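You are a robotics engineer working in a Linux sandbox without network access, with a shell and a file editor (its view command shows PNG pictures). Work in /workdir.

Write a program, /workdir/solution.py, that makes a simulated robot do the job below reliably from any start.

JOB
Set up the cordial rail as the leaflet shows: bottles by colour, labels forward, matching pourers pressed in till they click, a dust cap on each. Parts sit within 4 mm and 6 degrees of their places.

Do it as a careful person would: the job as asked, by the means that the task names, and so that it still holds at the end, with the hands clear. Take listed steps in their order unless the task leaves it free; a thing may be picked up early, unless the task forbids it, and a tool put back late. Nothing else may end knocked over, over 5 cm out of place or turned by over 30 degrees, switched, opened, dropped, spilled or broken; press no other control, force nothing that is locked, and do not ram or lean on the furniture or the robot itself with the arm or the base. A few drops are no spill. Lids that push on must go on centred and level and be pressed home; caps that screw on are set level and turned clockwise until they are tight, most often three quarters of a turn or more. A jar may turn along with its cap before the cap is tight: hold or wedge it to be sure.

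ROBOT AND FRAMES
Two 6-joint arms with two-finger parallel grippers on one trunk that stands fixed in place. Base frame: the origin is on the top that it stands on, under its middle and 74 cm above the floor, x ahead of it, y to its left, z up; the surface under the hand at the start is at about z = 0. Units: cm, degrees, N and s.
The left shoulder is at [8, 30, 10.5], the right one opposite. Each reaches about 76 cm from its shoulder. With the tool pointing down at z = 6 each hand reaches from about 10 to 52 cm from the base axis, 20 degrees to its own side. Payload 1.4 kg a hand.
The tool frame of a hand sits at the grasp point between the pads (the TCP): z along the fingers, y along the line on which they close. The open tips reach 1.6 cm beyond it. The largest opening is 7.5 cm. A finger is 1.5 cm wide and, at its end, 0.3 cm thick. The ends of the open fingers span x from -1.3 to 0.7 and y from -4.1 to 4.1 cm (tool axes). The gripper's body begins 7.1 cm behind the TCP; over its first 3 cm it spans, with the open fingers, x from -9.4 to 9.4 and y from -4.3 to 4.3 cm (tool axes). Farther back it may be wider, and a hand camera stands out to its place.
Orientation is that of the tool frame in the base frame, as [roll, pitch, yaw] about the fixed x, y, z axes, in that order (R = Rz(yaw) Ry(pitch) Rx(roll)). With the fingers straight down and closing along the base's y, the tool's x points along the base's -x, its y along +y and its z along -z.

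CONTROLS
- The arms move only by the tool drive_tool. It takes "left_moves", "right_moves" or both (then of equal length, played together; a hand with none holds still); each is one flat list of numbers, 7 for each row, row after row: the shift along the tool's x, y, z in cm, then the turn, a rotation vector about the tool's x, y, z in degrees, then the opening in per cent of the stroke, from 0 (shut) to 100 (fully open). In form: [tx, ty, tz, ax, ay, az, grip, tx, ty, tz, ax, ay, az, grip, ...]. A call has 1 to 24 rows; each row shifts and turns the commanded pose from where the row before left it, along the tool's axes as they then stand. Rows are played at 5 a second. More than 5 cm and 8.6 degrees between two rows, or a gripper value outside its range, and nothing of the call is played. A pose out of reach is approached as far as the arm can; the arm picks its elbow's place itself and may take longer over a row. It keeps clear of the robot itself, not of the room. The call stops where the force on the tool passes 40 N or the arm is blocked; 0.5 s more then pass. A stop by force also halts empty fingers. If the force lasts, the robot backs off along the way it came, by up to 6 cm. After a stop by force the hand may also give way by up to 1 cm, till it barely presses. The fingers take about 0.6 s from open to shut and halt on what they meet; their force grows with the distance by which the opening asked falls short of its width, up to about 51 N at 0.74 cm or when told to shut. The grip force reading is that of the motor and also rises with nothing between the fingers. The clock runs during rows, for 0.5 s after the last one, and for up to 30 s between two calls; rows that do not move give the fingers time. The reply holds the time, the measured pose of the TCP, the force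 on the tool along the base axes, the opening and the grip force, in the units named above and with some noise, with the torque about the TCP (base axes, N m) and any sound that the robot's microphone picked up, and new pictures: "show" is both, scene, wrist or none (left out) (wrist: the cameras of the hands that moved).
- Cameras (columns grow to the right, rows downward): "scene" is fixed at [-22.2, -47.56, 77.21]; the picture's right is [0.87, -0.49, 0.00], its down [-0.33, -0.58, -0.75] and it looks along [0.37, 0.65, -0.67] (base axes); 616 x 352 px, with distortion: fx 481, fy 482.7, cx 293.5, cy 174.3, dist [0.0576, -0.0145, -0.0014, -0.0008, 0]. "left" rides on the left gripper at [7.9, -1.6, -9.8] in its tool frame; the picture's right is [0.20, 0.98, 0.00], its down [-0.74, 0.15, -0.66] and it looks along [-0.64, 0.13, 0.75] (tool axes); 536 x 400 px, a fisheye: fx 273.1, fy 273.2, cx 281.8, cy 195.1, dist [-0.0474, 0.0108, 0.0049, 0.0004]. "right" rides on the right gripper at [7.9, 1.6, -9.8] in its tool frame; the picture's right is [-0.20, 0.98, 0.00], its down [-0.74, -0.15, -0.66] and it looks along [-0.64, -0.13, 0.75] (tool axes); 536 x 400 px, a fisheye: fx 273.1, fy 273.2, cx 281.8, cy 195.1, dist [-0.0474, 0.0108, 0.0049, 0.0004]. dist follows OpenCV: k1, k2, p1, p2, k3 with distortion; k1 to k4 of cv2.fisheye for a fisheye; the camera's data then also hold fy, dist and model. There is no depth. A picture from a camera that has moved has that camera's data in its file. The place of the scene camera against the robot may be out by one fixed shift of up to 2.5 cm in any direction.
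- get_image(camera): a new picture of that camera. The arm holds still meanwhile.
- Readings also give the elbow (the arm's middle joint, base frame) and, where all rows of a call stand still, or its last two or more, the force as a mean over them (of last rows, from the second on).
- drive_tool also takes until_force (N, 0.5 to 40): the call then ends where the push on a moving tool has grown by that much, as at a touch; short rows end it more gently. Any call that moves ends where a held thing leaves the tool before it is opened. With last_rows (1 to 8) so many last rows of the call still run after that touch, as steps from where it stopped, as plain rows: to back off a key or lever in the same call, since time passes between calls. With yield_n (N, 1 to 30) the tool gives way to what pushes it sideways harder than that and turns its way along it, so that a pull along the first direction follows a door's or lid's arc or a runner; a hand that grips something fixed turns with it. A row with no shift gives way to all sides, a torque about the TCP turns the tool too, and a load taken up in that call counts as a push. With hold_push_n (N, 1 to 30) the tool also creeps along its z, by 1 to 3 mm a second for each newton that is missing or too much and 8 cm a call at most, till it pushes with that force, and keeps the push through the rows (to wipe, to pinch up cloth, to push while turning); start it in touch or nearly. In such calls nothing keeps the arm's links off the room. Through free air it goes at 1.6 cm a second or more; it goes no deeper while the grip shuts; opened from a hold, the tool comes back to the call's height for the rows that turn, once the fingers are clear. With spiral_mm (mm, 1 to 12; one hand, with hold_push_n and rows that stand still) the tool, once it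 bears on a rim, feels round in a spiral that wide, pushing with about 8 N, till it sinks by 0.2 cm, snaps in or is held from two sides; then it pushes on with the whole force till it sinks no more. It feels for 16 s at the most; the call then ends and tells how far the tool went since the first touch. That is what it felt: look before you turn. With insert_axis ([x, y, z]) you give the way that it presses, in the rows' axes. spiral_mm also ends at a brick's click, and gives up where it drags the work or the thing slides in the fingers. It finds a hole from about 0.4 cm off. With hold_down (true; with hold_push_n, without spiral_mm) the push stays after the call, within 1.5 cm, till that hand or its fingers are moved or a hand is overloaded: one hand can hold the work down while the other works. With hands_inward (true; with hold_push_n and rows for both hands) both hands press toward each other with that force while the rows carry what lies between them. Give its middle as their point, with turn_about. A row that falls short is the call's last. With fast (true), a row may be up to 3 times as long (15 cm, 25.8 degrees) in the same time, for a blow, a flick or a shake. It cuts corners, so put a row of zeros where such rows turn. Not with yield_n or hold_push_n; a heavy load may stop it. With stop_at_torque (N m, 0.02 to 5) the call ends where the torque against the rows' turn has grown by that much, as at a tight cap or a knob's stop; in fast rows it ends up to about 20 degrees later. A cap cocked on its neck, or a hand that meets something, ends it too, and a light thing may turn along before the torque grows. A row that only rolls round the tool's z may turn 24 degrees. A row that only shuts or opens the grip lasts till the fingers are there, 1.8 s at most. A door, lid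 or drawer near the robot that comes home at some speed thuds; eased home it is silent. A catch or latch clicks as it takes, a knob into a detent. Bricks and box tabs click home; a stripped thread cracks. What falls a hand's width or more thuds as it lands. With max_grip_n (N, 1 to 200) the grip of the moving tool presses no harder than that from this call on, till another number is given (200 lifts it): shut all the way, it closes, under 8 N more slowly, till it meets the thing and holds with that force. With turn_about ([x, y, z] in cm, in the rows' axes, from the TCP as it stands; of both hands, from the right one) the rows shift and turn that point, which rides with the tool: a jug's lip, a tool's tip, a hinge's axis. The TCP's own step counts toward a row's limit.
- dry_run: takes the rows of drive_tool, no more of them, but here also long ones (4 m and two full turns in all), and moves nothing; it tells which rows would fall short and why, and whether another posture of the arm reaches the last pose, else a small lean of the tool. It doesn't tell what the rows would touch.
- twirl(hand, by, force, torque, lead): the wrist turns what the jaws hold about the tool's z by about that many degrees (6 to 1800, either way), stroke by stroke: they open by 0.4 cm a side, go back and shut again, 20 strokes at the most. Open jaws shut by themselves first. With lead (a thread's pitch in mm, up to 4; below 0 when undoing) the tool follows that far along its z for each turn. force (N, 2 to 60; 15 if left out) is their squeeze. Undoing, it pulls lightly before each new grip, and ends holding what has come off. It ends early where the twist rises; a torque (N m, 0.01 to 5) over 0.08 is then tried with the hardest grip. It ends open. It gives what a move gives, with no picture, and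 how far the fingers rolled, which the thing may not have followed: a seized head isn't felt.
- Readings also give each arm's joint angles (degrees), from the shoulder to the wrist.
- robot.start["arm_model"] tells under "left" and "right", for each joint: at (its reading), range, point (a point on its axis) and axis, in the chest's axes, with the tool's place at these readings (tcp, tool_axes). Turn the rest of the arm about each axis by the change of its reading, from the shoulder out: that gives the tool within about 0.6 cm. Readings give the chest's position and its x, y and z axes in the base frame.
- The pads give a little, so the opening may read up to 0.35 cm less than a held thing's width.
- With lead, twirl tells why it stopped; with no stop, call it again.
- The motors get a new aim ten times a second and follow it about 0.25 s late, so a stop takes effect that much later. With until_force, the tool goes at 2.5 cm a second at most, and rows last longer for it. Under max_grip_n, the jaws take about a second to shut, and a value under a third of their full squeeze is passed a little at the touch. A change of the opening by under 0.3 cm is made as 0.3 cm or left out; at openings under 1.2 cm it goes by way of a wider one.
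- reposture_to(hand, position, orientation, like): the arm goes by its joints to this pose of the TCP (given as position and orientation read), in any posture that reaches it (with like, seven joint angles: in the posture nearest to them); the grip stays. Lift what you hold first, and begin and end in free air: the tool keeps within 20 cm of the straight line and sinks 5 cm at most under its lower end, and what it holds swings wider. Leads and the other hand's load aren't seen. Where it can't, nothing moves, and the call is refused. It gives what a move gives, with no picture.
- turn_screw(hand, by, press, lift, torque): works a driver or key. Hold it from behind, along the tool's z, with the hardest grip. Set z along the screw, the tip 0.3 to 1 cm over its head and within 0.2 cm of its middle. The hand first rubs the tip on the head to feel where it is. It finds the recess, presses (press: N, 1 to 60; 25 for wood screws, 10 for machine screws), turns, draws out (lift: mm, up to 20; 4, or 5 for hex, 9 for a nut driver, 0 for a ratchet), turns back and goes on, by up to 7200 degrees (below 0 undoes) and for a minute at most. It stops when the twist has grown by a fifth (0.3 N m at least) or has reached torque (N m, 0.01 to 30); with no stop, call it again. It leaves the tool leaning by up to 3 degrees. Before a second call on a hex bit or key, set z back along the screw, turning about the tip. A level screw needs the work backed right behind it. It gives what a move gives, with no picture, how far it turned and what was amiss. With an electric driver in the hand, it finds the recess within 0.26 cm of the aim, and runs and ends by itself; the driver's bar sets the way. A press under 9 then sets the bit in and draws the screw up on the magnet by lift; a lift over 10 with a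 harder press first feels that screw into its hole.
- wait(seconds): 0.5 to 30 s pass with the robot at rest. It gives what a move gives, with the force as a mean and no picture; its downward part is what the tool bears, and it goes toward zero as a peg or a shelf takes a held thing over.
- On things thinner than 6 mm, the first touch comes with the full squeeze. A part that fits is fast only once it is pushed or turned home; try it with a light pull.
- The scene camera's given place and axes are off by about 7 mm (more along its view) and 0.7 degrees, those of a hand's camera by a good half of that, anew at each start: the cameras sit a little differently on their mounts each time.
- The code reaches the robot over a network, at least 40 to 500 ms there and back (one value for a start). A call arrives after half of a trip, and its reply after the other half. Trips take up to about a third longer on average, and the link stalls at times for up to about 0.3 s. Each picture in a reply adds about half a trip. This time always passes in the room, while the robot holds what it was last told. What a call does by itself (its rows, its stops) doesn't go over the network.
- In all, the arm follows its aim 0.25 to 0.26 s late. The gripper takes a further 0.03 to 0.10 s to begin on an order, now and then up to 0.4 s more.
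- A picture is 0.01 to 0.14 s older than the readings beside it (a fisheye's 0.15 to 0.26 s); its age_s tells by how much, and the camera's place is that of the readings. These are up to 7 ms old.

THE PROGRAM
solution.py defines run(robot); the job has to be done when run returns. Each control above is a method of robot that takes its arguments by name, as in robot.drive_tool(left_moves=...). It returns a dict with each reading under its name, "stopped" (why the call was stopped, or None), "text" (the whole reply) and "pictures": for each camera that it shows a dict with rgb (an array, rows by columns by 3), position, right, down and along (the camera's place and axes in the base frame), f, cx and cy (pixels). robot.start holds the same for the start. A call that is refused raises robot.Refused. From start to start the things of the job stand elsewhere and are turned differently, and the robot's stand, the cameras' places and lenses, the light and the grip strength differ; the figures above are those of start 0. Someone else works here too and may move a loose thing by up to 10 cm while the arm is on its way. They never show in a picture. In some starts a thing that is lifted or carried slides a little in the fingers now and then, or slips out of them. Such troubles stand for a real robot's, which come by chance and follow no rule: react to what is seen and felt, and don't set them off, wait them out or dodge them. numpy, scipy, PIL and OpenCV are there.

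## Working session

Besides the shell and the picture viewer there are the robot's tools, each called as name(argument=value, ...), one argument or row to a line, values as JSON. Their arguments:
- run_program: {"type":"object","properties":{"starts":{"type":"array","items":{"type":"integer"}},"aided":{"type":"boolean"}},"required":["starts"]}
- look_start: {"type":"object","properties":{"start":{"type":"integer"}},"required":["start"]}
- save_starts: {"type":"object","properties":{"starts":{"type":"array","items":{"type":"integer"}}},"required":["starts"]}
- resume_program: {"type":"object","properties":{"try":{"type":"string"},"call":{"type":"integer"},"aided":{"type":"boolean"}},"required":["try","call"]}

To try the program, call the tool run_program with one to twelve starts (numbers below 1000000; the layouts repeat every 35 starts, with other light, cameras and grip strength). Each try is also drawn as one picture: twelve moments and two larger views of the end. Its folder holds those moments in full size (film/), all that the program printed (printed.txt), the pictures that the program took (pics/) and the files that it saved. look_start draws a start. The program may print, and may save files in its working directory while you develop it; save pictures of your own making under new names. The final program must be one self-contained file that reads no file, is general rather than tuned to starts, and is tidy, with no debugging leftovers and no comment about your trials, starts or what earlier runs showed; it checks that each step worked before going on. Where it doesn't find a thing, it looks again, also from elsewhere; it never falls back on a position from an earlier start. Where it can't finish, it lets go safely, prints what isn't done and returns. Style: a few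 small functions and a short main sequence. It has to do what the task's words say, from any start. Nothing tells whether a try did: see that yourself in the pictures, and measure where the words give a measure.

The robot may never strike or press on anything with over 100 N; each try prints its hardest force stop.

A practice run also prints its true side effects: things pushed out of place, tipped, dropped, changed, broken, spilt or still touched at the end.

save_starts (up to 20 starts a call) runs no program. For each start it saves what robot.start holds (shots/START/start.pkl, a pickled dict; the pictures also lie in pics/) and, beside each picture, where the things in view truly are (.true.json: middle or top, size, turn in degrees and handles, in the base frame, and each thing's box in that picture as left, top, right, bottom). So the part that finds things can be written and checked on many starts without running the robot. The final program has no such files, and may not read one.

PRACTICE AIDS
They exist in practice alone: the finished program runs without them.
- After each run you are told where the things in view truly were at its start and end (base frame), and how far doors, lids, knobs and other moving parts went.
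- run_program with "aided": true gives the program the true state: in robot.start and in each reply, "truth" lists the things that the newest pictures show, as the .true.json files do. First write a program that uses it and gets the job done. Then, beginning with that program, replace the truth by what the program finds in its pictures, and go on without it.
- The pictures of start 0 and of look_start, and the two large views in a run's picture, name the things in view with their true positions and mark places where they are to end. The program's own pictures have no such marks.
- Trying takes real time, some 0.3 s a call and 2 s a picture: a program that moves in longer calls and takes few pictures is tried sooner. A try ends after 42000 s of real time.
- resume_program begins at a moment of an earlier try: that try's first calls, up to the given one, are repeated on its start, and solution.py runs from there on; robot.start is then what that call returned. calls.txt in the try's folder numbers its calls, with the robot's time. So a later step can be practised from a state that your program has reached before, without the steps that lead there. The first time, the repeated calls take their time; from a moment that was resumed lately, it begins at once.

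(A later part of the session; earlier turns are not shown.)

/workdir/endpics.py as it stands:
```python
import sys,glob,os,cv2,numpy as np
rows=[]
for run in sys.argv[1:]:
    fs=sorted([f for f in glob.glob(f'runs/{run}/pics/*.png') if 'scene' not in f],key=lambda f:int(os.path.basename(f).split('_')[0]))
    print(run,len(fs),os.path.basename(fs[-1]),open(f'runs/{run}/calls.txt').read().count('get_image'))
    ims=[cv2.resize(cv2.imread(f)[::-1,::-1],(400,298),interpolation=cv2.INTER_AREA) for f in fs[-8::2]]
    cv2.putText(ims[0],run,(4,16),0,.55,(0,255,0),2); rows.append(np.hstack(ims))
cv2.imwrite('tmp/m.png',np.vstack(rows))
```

View /workdir/tmp/m.png

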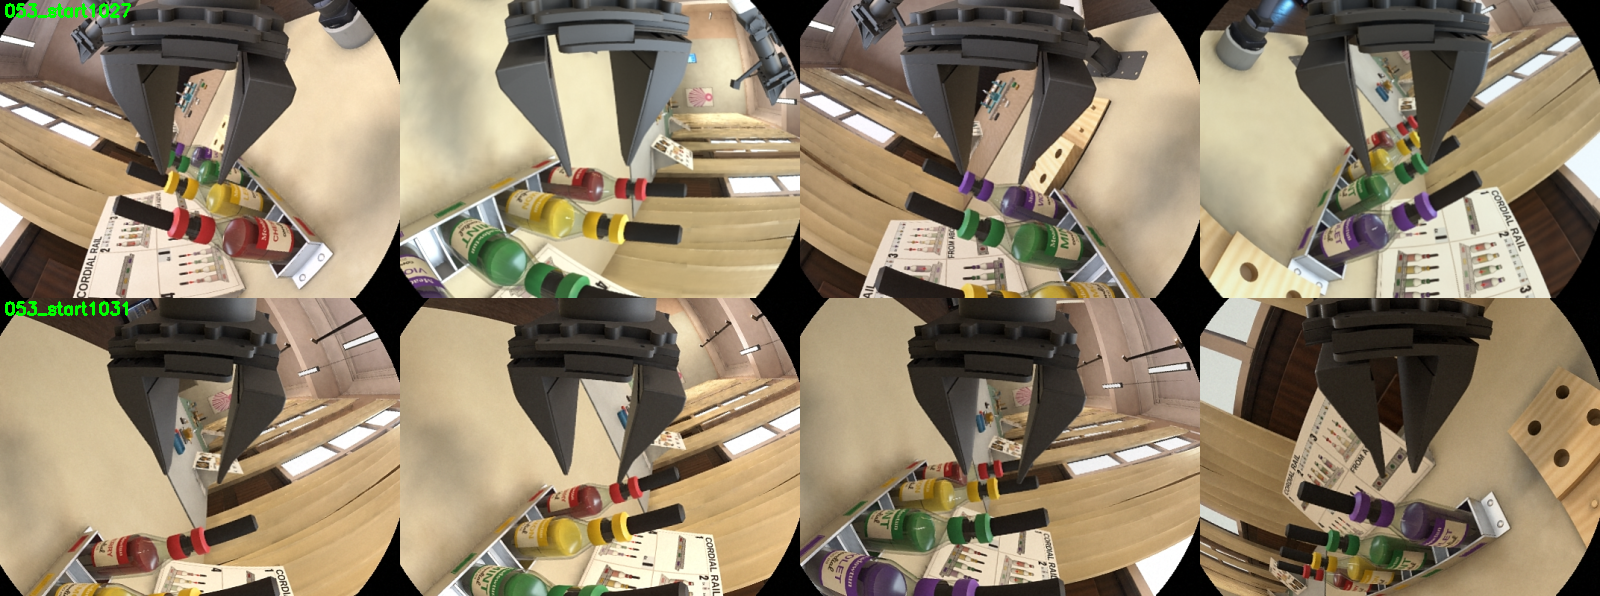

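run_program(
  starts=[1035,1036,1037,1038,1039,1040,1041,1042,1043],
)

```text
start 1035: the program ran to its end; ended at 3361 s after 1662 calls; force stops 0; side effects: none; picture: runs/054_start1035/film.png
truly, at the start (base frame, cm): cherry cordial bottle middle [36.6, 52.8, 8.3], turned 128.0 degrees; black dust cap middle [25.7, -3.1, 2.6], turned 179.0 degrees; lemon cordial bottle middle [31.7, 36.4, 8.3], turned -109.0 degrees; black dust cap middle [26.0, -28.1, 2.6], turned 94.0 degrees; mint cordial bottle middle [27.5, 52.0, 8.3], turned -168.0 degrees; black dust cap middle [28.6, 1.2, 2.6], turned -178.0 degrees; violet cordial bottle middle [45.4, 26.3, 8.3], turned 101.0 degrees; black dust cap middle [25.5, -19.0, 3.4], turned -90.0 degrees; red pourer middle [36.5, -13.0, 4.8], turned -90.0 degrees; yellow pourer middle [49.3, -16.6, 1.5], turned 178.0 degrees; green pourer middle [34.3, -24.0, 1.5], turned 140.0 degrees; purple pourer middle [43.3, -28.4, 1.5], turned -46.0 degrees; pourer holder middle [34.0, -16.0, 1.5], turned -90.0 degrees; leaflet middle [61.5, 15.3, 13.3], turned -86.0 degrees
truly, at the end (base frame, cm): cherry cordial bottle middle [35.9, 27.7, 8.8], turned -90.0 degrees; black dust cap middle [35.9, 2.3, 20.8], turned 77.0 degrees; lemon cordial bottle middle [36.2, 19.1, 8.8], turned -90.0 degrees; black dust cap middle [36.0, 19.1, 20.9], turned 140.0 degrees; mint cordial bottle middle [36.1, 10.6, 8.8], turned -90.0 degrees; black dust cap middle [35.9, 10.6, 20.8], turned -169.0 degrees; violet cordial bottle middle [35.9, 2.3, 8.8], turned -88.0 degrees; black dust cap middle [35.8, 27.7, 20.8], turned 5.0 degrees; red pourer middle [35.9, 27.7, 18.8], turned -64.0 degrees; yellow pourer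 middle [36.2, 19.1, 18.8], turned 149.0 degrees; green pourer middle [36.1, 10.6, 18.8], turned 154.0 degrees; purple pourer middle [35.9, 2.3, 18.8], turned -131.0 degrees
Setback: stopped in row 10 (left hand): the held thing left the tool; the commanded pose is now the measured one
Setback: a pose is out of reach
The rail is set up.

start 1036: the program ran to its end; ended at 3222 s after 1671 calls; force stops 0; side effects: none; picture: runs/054_start1036/film.png
truly, at the start (base frame, cm): cherry cordial bottle middle [68.0, 40.9, 8.3], turned 38.0 degrees; black dust cap middle [19.0, -5.7, 3.4], turned -88.0 degrees; lemon cordial bottle middle [49.7, 42.5, 8.3], turned 72.0 degrees; black dust cap middle [11.5, -13.2, 2.6], turned 5.0 degrees; mint cordial bottle middle [66.1, 51.1, 8.3], turned 89.0 degrees; black dust cap middle [18.7, 1.6, 3.4], turned 58.0 degrees; violet cordial bottle middle [60.0, 26.4, 8.3], turned 4.0 degrees; black dust cap middle [6.0, 8.1, 2.6], turned -14.0 degrees; red pourer middle [27.8, -2.6, 1.5], turned 120.0 degrees; yellow pourer middle [33.5, -15.1, 1.5], turned 5.0 degrees; green pourer middle [17.0, -14.7, 1.5], turned 125.0 degrees; purple pourer middle [26.9, -21.7, 1.5], turned -13.0 degrees; pourer holder middle [19.8, -7.1, 1.5], turned -135.0 degrees; leaflet middle [67.9, 0.7, 13.3], turned -129.0 degrees
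truly, at the end (base frame, cm): cherry cordial bottle middle [51.9, 22.3, 8.8], turned -136.0 degrees; black dust cap middle [34.4, 4.4, 20.9], turned -59.0 degrees; lemon cordial bottle middle [46.1, 16.4, 8.8], turned -135.0 degrees; black dust cap middle [51.9, 22.2, 20.8], turned 96.0 degrees; mint cordial bottle middle [40.0, 10.5, 8.8], turned -135.0 degrees; black dust cap middle [46.0, 16.3, 20.9], turned 124.0 degrees; violet cordial bottle middle [34.3, 4.4, 8.8], turned -135.0 degrees; black dust cap middle [40.0, 10.6, 20.8], turned 132.0 degrees; red pourer middle [51.9, 22.3, 18.8], turned -72.0 degrees; yellow pourer middle [46.1, 16.4, 18.8], turned -139.0 degrees; green pourer middle [40.0, 10.5, 18.8], turned 107.0 degrees; purple pourer middle [34.3, 4.4, 18.8], turned -157.0 degrees
Setback: stopped in row 10 (left hand): the held thing left the tool; the commanded pose is now the measured one
Setback: stopped in row 17 (right hand): the held thing left the tool; the commanded pose is now the measured one
The rail is set up.

start 1037: the program ran to its end; ended at 2654 s after 1294 calls; force stops 0; side effects: none; picture: runs/054_start1037/film.png
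truly, at the start (base frame, cm): cherry cordial bottle middle [54.4, 23.1, 8.3], turned -36.0 degrees; black dust cap middle [40.4, -39.4, 3.4], turned 96.0 degrees; lemon cordial bottle middle [20.9, 18.3, 8.3], turned -149.0 degrees; black dust cap middle [28.4, -34.4, 2.6], turned 19.0 degrees; mint cordial bottle middle [41.6, 33.5, 8.3], turned 134.0 degrees; black dust cap middle [17.7, -12.4, 2.6], turned -107.0 degrees; violet cordial bottle middle [25.1, 10.3, 8.3], turned -94.0 degrees; black dust cap middle [35.4, -45.3, 3.4], turned -74.0 degrees; red pourer middle [37.7, -26.6, 1.5], turned -170.0 degrees; yellow pourer middle [44.2, -25.0, 1.5], turned 64.0 degrees; green pourer middle [46.0, -42.2, 4.8], turned -74.0 degrees; purple pourer middle [51.2, -40.6, 4.8], turned -74.0 degrees; pourer holder middle [42.7, -40.0, 1.5], turned -74.0 degrees; leaflet middle [60.0, -6.2, 13.3], turned -94.0 degrees
truly, at the end (base frame, cm): cherry cordial bottle middle [36.1, 7.6, 8.8], turned -91.0 degrees; black dust cap middle [36.0, -0.9, 20.8], turned 171.0 degrees; lemon cordial bottle middle [36.1, -0.8, 8.8], turned -89.0 degrees; black dust cap middle [35.8, -9.1, 20.9], turned 135.0 degrees; mint cordial bottle middle [36.0, -9.0, 8.8], turned -86.0 degrees; black dust cap middle [36.0, 7.6, 20.9], turned -17.0 degrees; violet cordial bottle middle [35.9, -17.6, 8.8], turned -90.0 degrees; black dust cap middle [35.8, -17.6, 20.8], turned -5.0 degrees; red pourer middle [36.1, 7.6, 18.8], turned -116.0 degrees; yellow pourer middle [36.1, -0.8, 18.8], turned -146.0 degrees; green pourer middle [36.0, -9.0, 18.8], turned -8.0 degrees; purple pourer middle [35.9, -17.6, 18.8], turned -31.0 degrees
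Setback: the yellow pourer is not where it was
Setback: the red pourer cannot be set down as it is held
The rail is set up.

start 1038: the program ran to its end; ended at 2538 s after 1271 calls; force stops 0; side effects: none; picture: runs/054_start1038/film.png
truly, at the start (base frame, cm): cherry cordial bottle middle [28.5, 0.3, 8.3], turned -108.0 degrees; black dust cap middle [45.5, -43.4, 2.6], turned -41.0 degrees; lemon cordial bottle middle [13.2, -15.8, 8.3], turned 80.0 degrees; black dust cap middle [32.3, -57.5, 3.4], turned 50.0 degrees; mint cordial bottle middle [24.1, 8.2, 8.3], turned -84.0 degrees; black dust cap middle [13.3, -38.8, 2.6], turned 136.0 degrees; violet cordial bottle middle [45.8, -13.7, 8.3], turned 77.0 degrees; black dust cap middle [15.0, -64.7, 2.6], turned 168.0 degrees; red pourer middle [36.5, -53.0, 4.8], turned -90.0 degrees; yellow pourer middle [47.2, -53.6, 1.5], turned 72.0 degrees; green pourer middle [36.5, -59.0, 4.8], turned -90.0 degrees; purple pourer middle [38.8, -69.1, 1.5], turned -5.0 degrees; pourer holder middle [34.0, -56.0, 1.5], turned -90.0 degrees; scrap tray middle [35.0, 71.0, 1.3], turned -90.0 degrees
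truly, at the end (base frame, cm): cherry cordial bottle middle [36.1, -12.3, 8.8], turned -92.0 degrees; black dust cap middle [36.0, -29.2, 20.8], turned -70.0 degrees; lemon cordial bottle middle [36.1, -20.9, 8.8], turned -91.0 degrees; black dust cap middle [36.1, -20.8, 20.9], turned 111.0 degrees; mint cordial bottle middle [36.0, -29.2, 8.8], turned -89.0 degrees; black dust cap middle [36.0, -12.3, 20.8], turned 97.0 degrees; violet cordial bottle middle [36.2, -37.7, 8.8], turned -91.0 degrees; black dust cap middle [36.1, -37.7, 20.8], turned -88.0 degrees; red pourer middle [36.1, -12.3, 18.8], turned 0.0 degrees; yellow pourer middle [36.1, -20.9, 18.8], turned -169.0 degrees; green pourer middle [36.0, -29.2, 18.8], turned -33.0 degrees; purple pourer middle [36.2, -37.7, 18.8], turned 154.0 degrees
Setback: the right arm finds no free way
While freeing the hands: the right arm finds no free way
The rail is set up.

start 1039: the program ran to its end; ended at 3071 s after 1509 calls; force stops 0; side effects: none; picture: runs/054_start1039/film.png
truly, at the start (base frame, cm): cherry cordial bottle middle [50.6, 31.1, 8.3], turned 63.0 degrees; black dust cap middle [19.6, -16.3, 3.4], turned -96.0 degrees; lemon cordial bottle middle [19.5, 38.4, 8.3], turned -47.0 degrees; black dust cap middle [19.0, -22.3, 3.4], turned -96.0 degrees; mint cordial bottle middle [29.7, 38.8, 8.3], turned -12.0 degrees; black dust cap middle [13.3, -13.4, 3.4], turned -141.0 degrees; violet cordial bottle middle [47.2, 19.3, 8.3], turned 101.0 degrees; black dust cap middle [14.0, -21.8, 3.4], turned -96.0 degrees; red pourer middle [25.3, -11.6, 1.5], turned -24.0 degrees; yellow pourer middle [31.0, -17.4, 4.8], turned -96.0 degrees; green pourer middle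 [22.2, -27.9, 1.5], turned 5.0 degrees; purple pourer middle [49.9, -27.4, 1.5], turned -36.0 degrees; pourer holder middle [22.8, -19.6, 1.5], turned -96.0 degrees; leaflet middle [61.9, 5.0, 13.3], turned -90.0 degrees
truly, at the end (base frame, cm): cherry cordial bottle middle [36.2, 17.7, 8.8], turned -91.0 degrees; black dust cap middle [36.2, 9.3, 20.8], turned -72.0 degrees; lemon cordial bottle middle [36.2, 9.3, 8.8], turned -93.0 degrees; black dust cap middle [36.0, 1.0, 20.8], turned -51.0 degrees; mint cordial bottle middle [36.0, 1.0, 8.8], turned -91.0 degrees; black dust cap middle [36.2, 17.7, 20.8], turned -45.0 degrees; violet cordial bottle middle [36.1, -7.8, 8.8], turned -91.0 degrees; black dust cap middle [36.1, -7.8, 20.8], turned -15.0 degrees; red pourer middle [36.2, 17.7, 18.8], turned 155.0 degrees; yellow pourer middle [36.2, 9.3, 18.8], turned -47.0 degrees; green pourer middle [36.0, 1.0, 18.8], turned -151.0 degrees; purple pourer middle [36.1, -7.8, 18.8], turned 108.0 degrees
Setback: the purple pourer cannot be set down as it is held
The rail is set up.

start 1040: the program ran to its end; ended at 2853 s after 1380 calls; force stops 0; side effects: none; picture: runs/054_start1040/film.png
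truly, at the start (base frame, cm): cherry cordial bottle middle [50.0, 22.2, 8.3], turned 30.0 degrees; black dust cap middle [29.7, -44.7, 3.4], turned 144.0 degrees; lemon cordial bottle middle [21.9, 17.5, 8.3], turned -62.0 degrees; black dust cap middle [15.0, -46.0, 2.6], turned -163.0 degrees; mint cordial bottle middle [38.2, 22.1, 8.3], turned -14.0 degrees; black dust cap middle [26.2, -40.9, 3.4], turned 147.0 degrees; violet cordial bottle middle [44.5, 4.4, 8.3], turned -33.0 degrees; black dust cap middle [20.0, -47.2, 2.6], turned 87.0 degrees; red pourer middle [34.8, -36.9, 1.5], turned 164.0 degrees; yellow pourer middle [47.0, -40.9, 1.4], turned -14.0 degrees; green pourer middle [35.2, -55.4, 1.5], turned -23.0 degrees; purple pourer middle [40.6, -54.8, 1.5], turned 155.0 degrees; pourer holder middle [34.0, -46.0, 1.5], turned -90.0 degrees; leaflet middle [59.8, -8.8, 13.3], turned -91.0 degrees
truly, at the end (base frame, cm): cherry cordial bottle middle [36.1, -2.4, 8.8], turned -90.0 degrees; black dust cap middle [35.7, -27.7, 20.9], turned -135.0 degrees; lemon cordial bottle middle [36.0, -10.8, 8.8], turned -92.0 degrees; black dust cap middle [36.1, -2.4, 20.8], turned 9.0 degrees; mint cordial bottle middle [36.1, -19.1, 8.8], turned -88.0 degrees; black dust cap middle [35.9, -19.1, 20.8], turned -104.0 degrees; violet cordial bottle middle [35.8, -27.7, 8.8], turned -90.0 degrees; black dust cap middle [35.8, -10.8, 20.9], turned -165.0 degrees; red pourer middle [36.1, -2.4, 18.8], turned 145.0 degrees; yellow pourer middle [36.0, -10.8, 18.8], turned -137.0 degrees; green pourer middle [36.1, -19.1, 18.8], turned 172.0 degrees; purple pourer middle [35.8, -27.7, 18.8], turned 164.0 degrees
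The rail is set up.

start 1041: the program ran to its end; ended at 2822 s after 1450 calls; force stops 0; side effects: none; picture: runs/054_start1041/film.png
truly, at the start (base frame, cm): cherry cordial bottle middle [66.1, 36.3, 8.3], turned -142.0 degrees; black dust cap middle [18.5, 6.8, 3.4], turned 11.0 degrees; lemon cordial bottle middle [50.7, 29.5, 8.3], turned -107.0 degrees; black dust cap middle [15.9, 3.5, 3.4], turned -169.0 degrees; mint cordial bottle middle [46.3, 50.7, 8.3], turned -66.0 degrees; black dust cap middle [12.8, 11.7, 3.4], turned -178.0 degrees; violet cordial bottle middle [70.1, 24.9, 8.3], turned 112.0 degrees; black dust cap middle [7.5, 3.0, 3.4], turned -27.0 degrees; red pourer middle [21.0, 3.1, 4.8], turned -126.0 degrees; yellow pourer middle [26.5, 5.4, 1.5], turned -26.0 degrees; green pourer middle [14.9, -15.4, 1.5], turned 114.0 degrees; purple pourer middle [22.9, -12.3, 1.5], turned -168.0 degrees; leaflet middle [55.7, -14.1, 13.3], turned -134.0 degrees; pourer holder middle [17.2, 2.2, 1.5], turned -126.0 degrees
truly, at the end (base frame, cm): cherry cordial bottle middle [52.0, 22.1, 8.8], turned -136.0 degrees; black dust cap middle [46.1, 16.6, 20.9], turned 86.0 degrees; lemon cordial bottle middle [46.0, 16.6, 8.8], turned -134.0 degrees; black dust cap middle [40.0, 10.3, 20.8], turned -160.0 degrees; mint cordial bottle middle [40.1, 10.3, 8.8], turned -134.0 degrees; black dust cap middle [52.0, 22.1, 20.8], turned -59.0 degrees; violet cordial bottle middle [34.2, 4.5, 8.8], turned -134.0 degrees; black dust cap middle [34.1, 4.5, 20.8], turned -145.0 degrees; red pourer middle [52.0, 22.1, 18.8], turned -62.0 degrees; yellow pourer middle [46.0, 16.6, 18.8], turned 154.0 degrees; green pourer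 middle [40.1, 10.3, 18.8], turned -114.0 degrees; purple pourer middle [34.2, 4.5, 18.8], turned 138.0 degrees
Setback: the red pourer is not where it was
Setback: the left arm fell short
While freeing the hands: the left arm fell short
The rail is set up.

start 1042: the program ran to its end; ended at 3080 s after 1338 calls; force stops 0; side effects: none; picture: runs/054_start1042/film.png
truly, at the start (base frame, cm): cherry cordial bottle middle [57.3, 30.9, 8.3], turned -174.0 degrees; black dust cap middle [28.1, -35.6, 3.4], turned -81.0 degrees; lemon cordial bottle middle [18.1, 14.3, 8.3], turned -68.0 degrees; black dust cap middle [29.1, -41.5, 3.4], turned -81.0 degrees; mint cordial bottle middle [29.0, 19.7, 8.3], turned 134.0 degrees; black dust cap middle [26.7, -25.3, 2.6], turned 0.0 degrees; violet cordial bottle middle [42.8, 29.9, 8.3], turned 31.0 degrees; black dust cap middle [24.2, -42.4, 3.4], turned -81.0 degrees; red pourer middle [33.8, -26.4, 1.5], turned -9.0 degrees; yellow pourer middle [43.5, -21.0, 1.5], turned 50.0 degrees; green pourer middle [35.1, -40.6, 4.8], turned -81.0 degrees; purple pourer middle [40.5, -39.6, 4.8], turned -81.0 degrees; pourer holder middle [32.1, -38.0, 1.5], turned -81.0 degrees; leaflet middle [61.2, 1.5, 13.3], turned -82.0 degrees
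truly, at the end (base frame, cm): cherry cordial bottle middle [36.1, 7.5, 8.8], turned -89.0 degrees; black dust cap middle [36.0, -0.8, 20.8], turned 18.0 degrees; lemon cordial bottle middle [36.1, -0.8, 8.8], turned -90.0 degrees; black dust cap middle [36.2, -17.5, 20.9], turned -69.0 degrees; mint cordial bottle middle [36.0, -9.1, 8.8], turned -90.0 degrees; black dust cap middle [36.0, 7.5, 20.8], turned 4.0 degrees; violet cordial bottle middle [36.1, -17.5, 8.8], turned -90.0 degrees; black dust cap middle [35.9, -9.1, 20.8], turned 24.0 degrees; red pourer middle [36.1, 7.5, 18.8], turned -128.0 degrees; yellow pourer middle [36.1, -0.8, 18.8], turned -143.0 degrees; green pourer middle [36.0, -9.1, 18.8], turned 15.0 degrees; purple pourer middle [36.1, -17.5, 18.8], turned -47.0 degrees
The rail is set up.

start 1043: the program ran to its end; ended at 3028 s after 1392 calls; force stops 0; side effects: none; picture: runs/054_start1043/film.png
truly, at the start (base frame, cm): cherry cordial bottle middle [48.8, 38.4, 8.3], turned 82.0 degrees; black dust cap middle [42.8, -2.0, 2.6], turned 166.0 degrees; lemon cordial bottle middle [34.3, 26.5, 8.3], turned 60.0 degrees; black dust cap middle [28.6, -31.8, 3.4], turned -90.0 degrees; mint cordial bottle middle [39.1, 35.7, 8.3], turned 0.0 degrees; black dust cap middle [18.6, -13.2, 2.6], turned 172.0 degrees; violet cordial bottle middle [45.9, 24.5, 8.3], turned 68.0 degrees; black dust cap middle [23.6, -31.7, 3.4], turned -90.0 degrees; red pourer middle [34.6, -25.8, 4.8], turned -90.0 degrees; yellow pourer middle [41.7, -20.5, 1.4], turned 56.0 degrees; green pourer middle [34.6, -31.8, 4.8], turned -90.0 degrees; purple pourer middle [51.1, -26.1, 1.5], turned -138.0 degrees; pourer holder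 middle [32.1, -28.8, 1.5], turned -90.0 degrees; leaflet middle [61.3, 8.9, 13.3], turned -91.0 degrees
truly, at the end (base frame, cm): cherry cordial bottle middle [36.1, 17.7, 8.8], turned -91.0 degrees; black dust cap middle [36.1, 0.8, 20.8], turned 93.0 degrees; lemon cordial bottle middle [36.0, 9.1, 8.8], turned -91.0 degrees; black dust cap middle [36.0, -7.7, 20.8], turned 11.0 degrees; mint cordial bottle middle [36.1, 0.8, 8.8], turned -92.0 degrees; black dust cap middle [36.0, 17.7, 20.8], turned -174.0 degrees; violet cordial bottle middle [36.2, -7.7, 8.8], turned -87.0 degrees; red pourer middle [36.1, 17.7, 18.8], turned -60.0 degrees; green pourer middle [36.1, 0.8, 18.8], turned -9.0 degrees; purple pourer middle [36.2, -7.7, 18.8], turned 171.0 degrees
The rail is set up.
```

```bash
cd /workdir && python3 endpics.py 054_start1043 054_start1038 054_start1041
```

```text
054_start1043 324 1462_right.png 322
054_start1038 299 1337_right.png 297
054_start1041 342 1519_left.png 340
```

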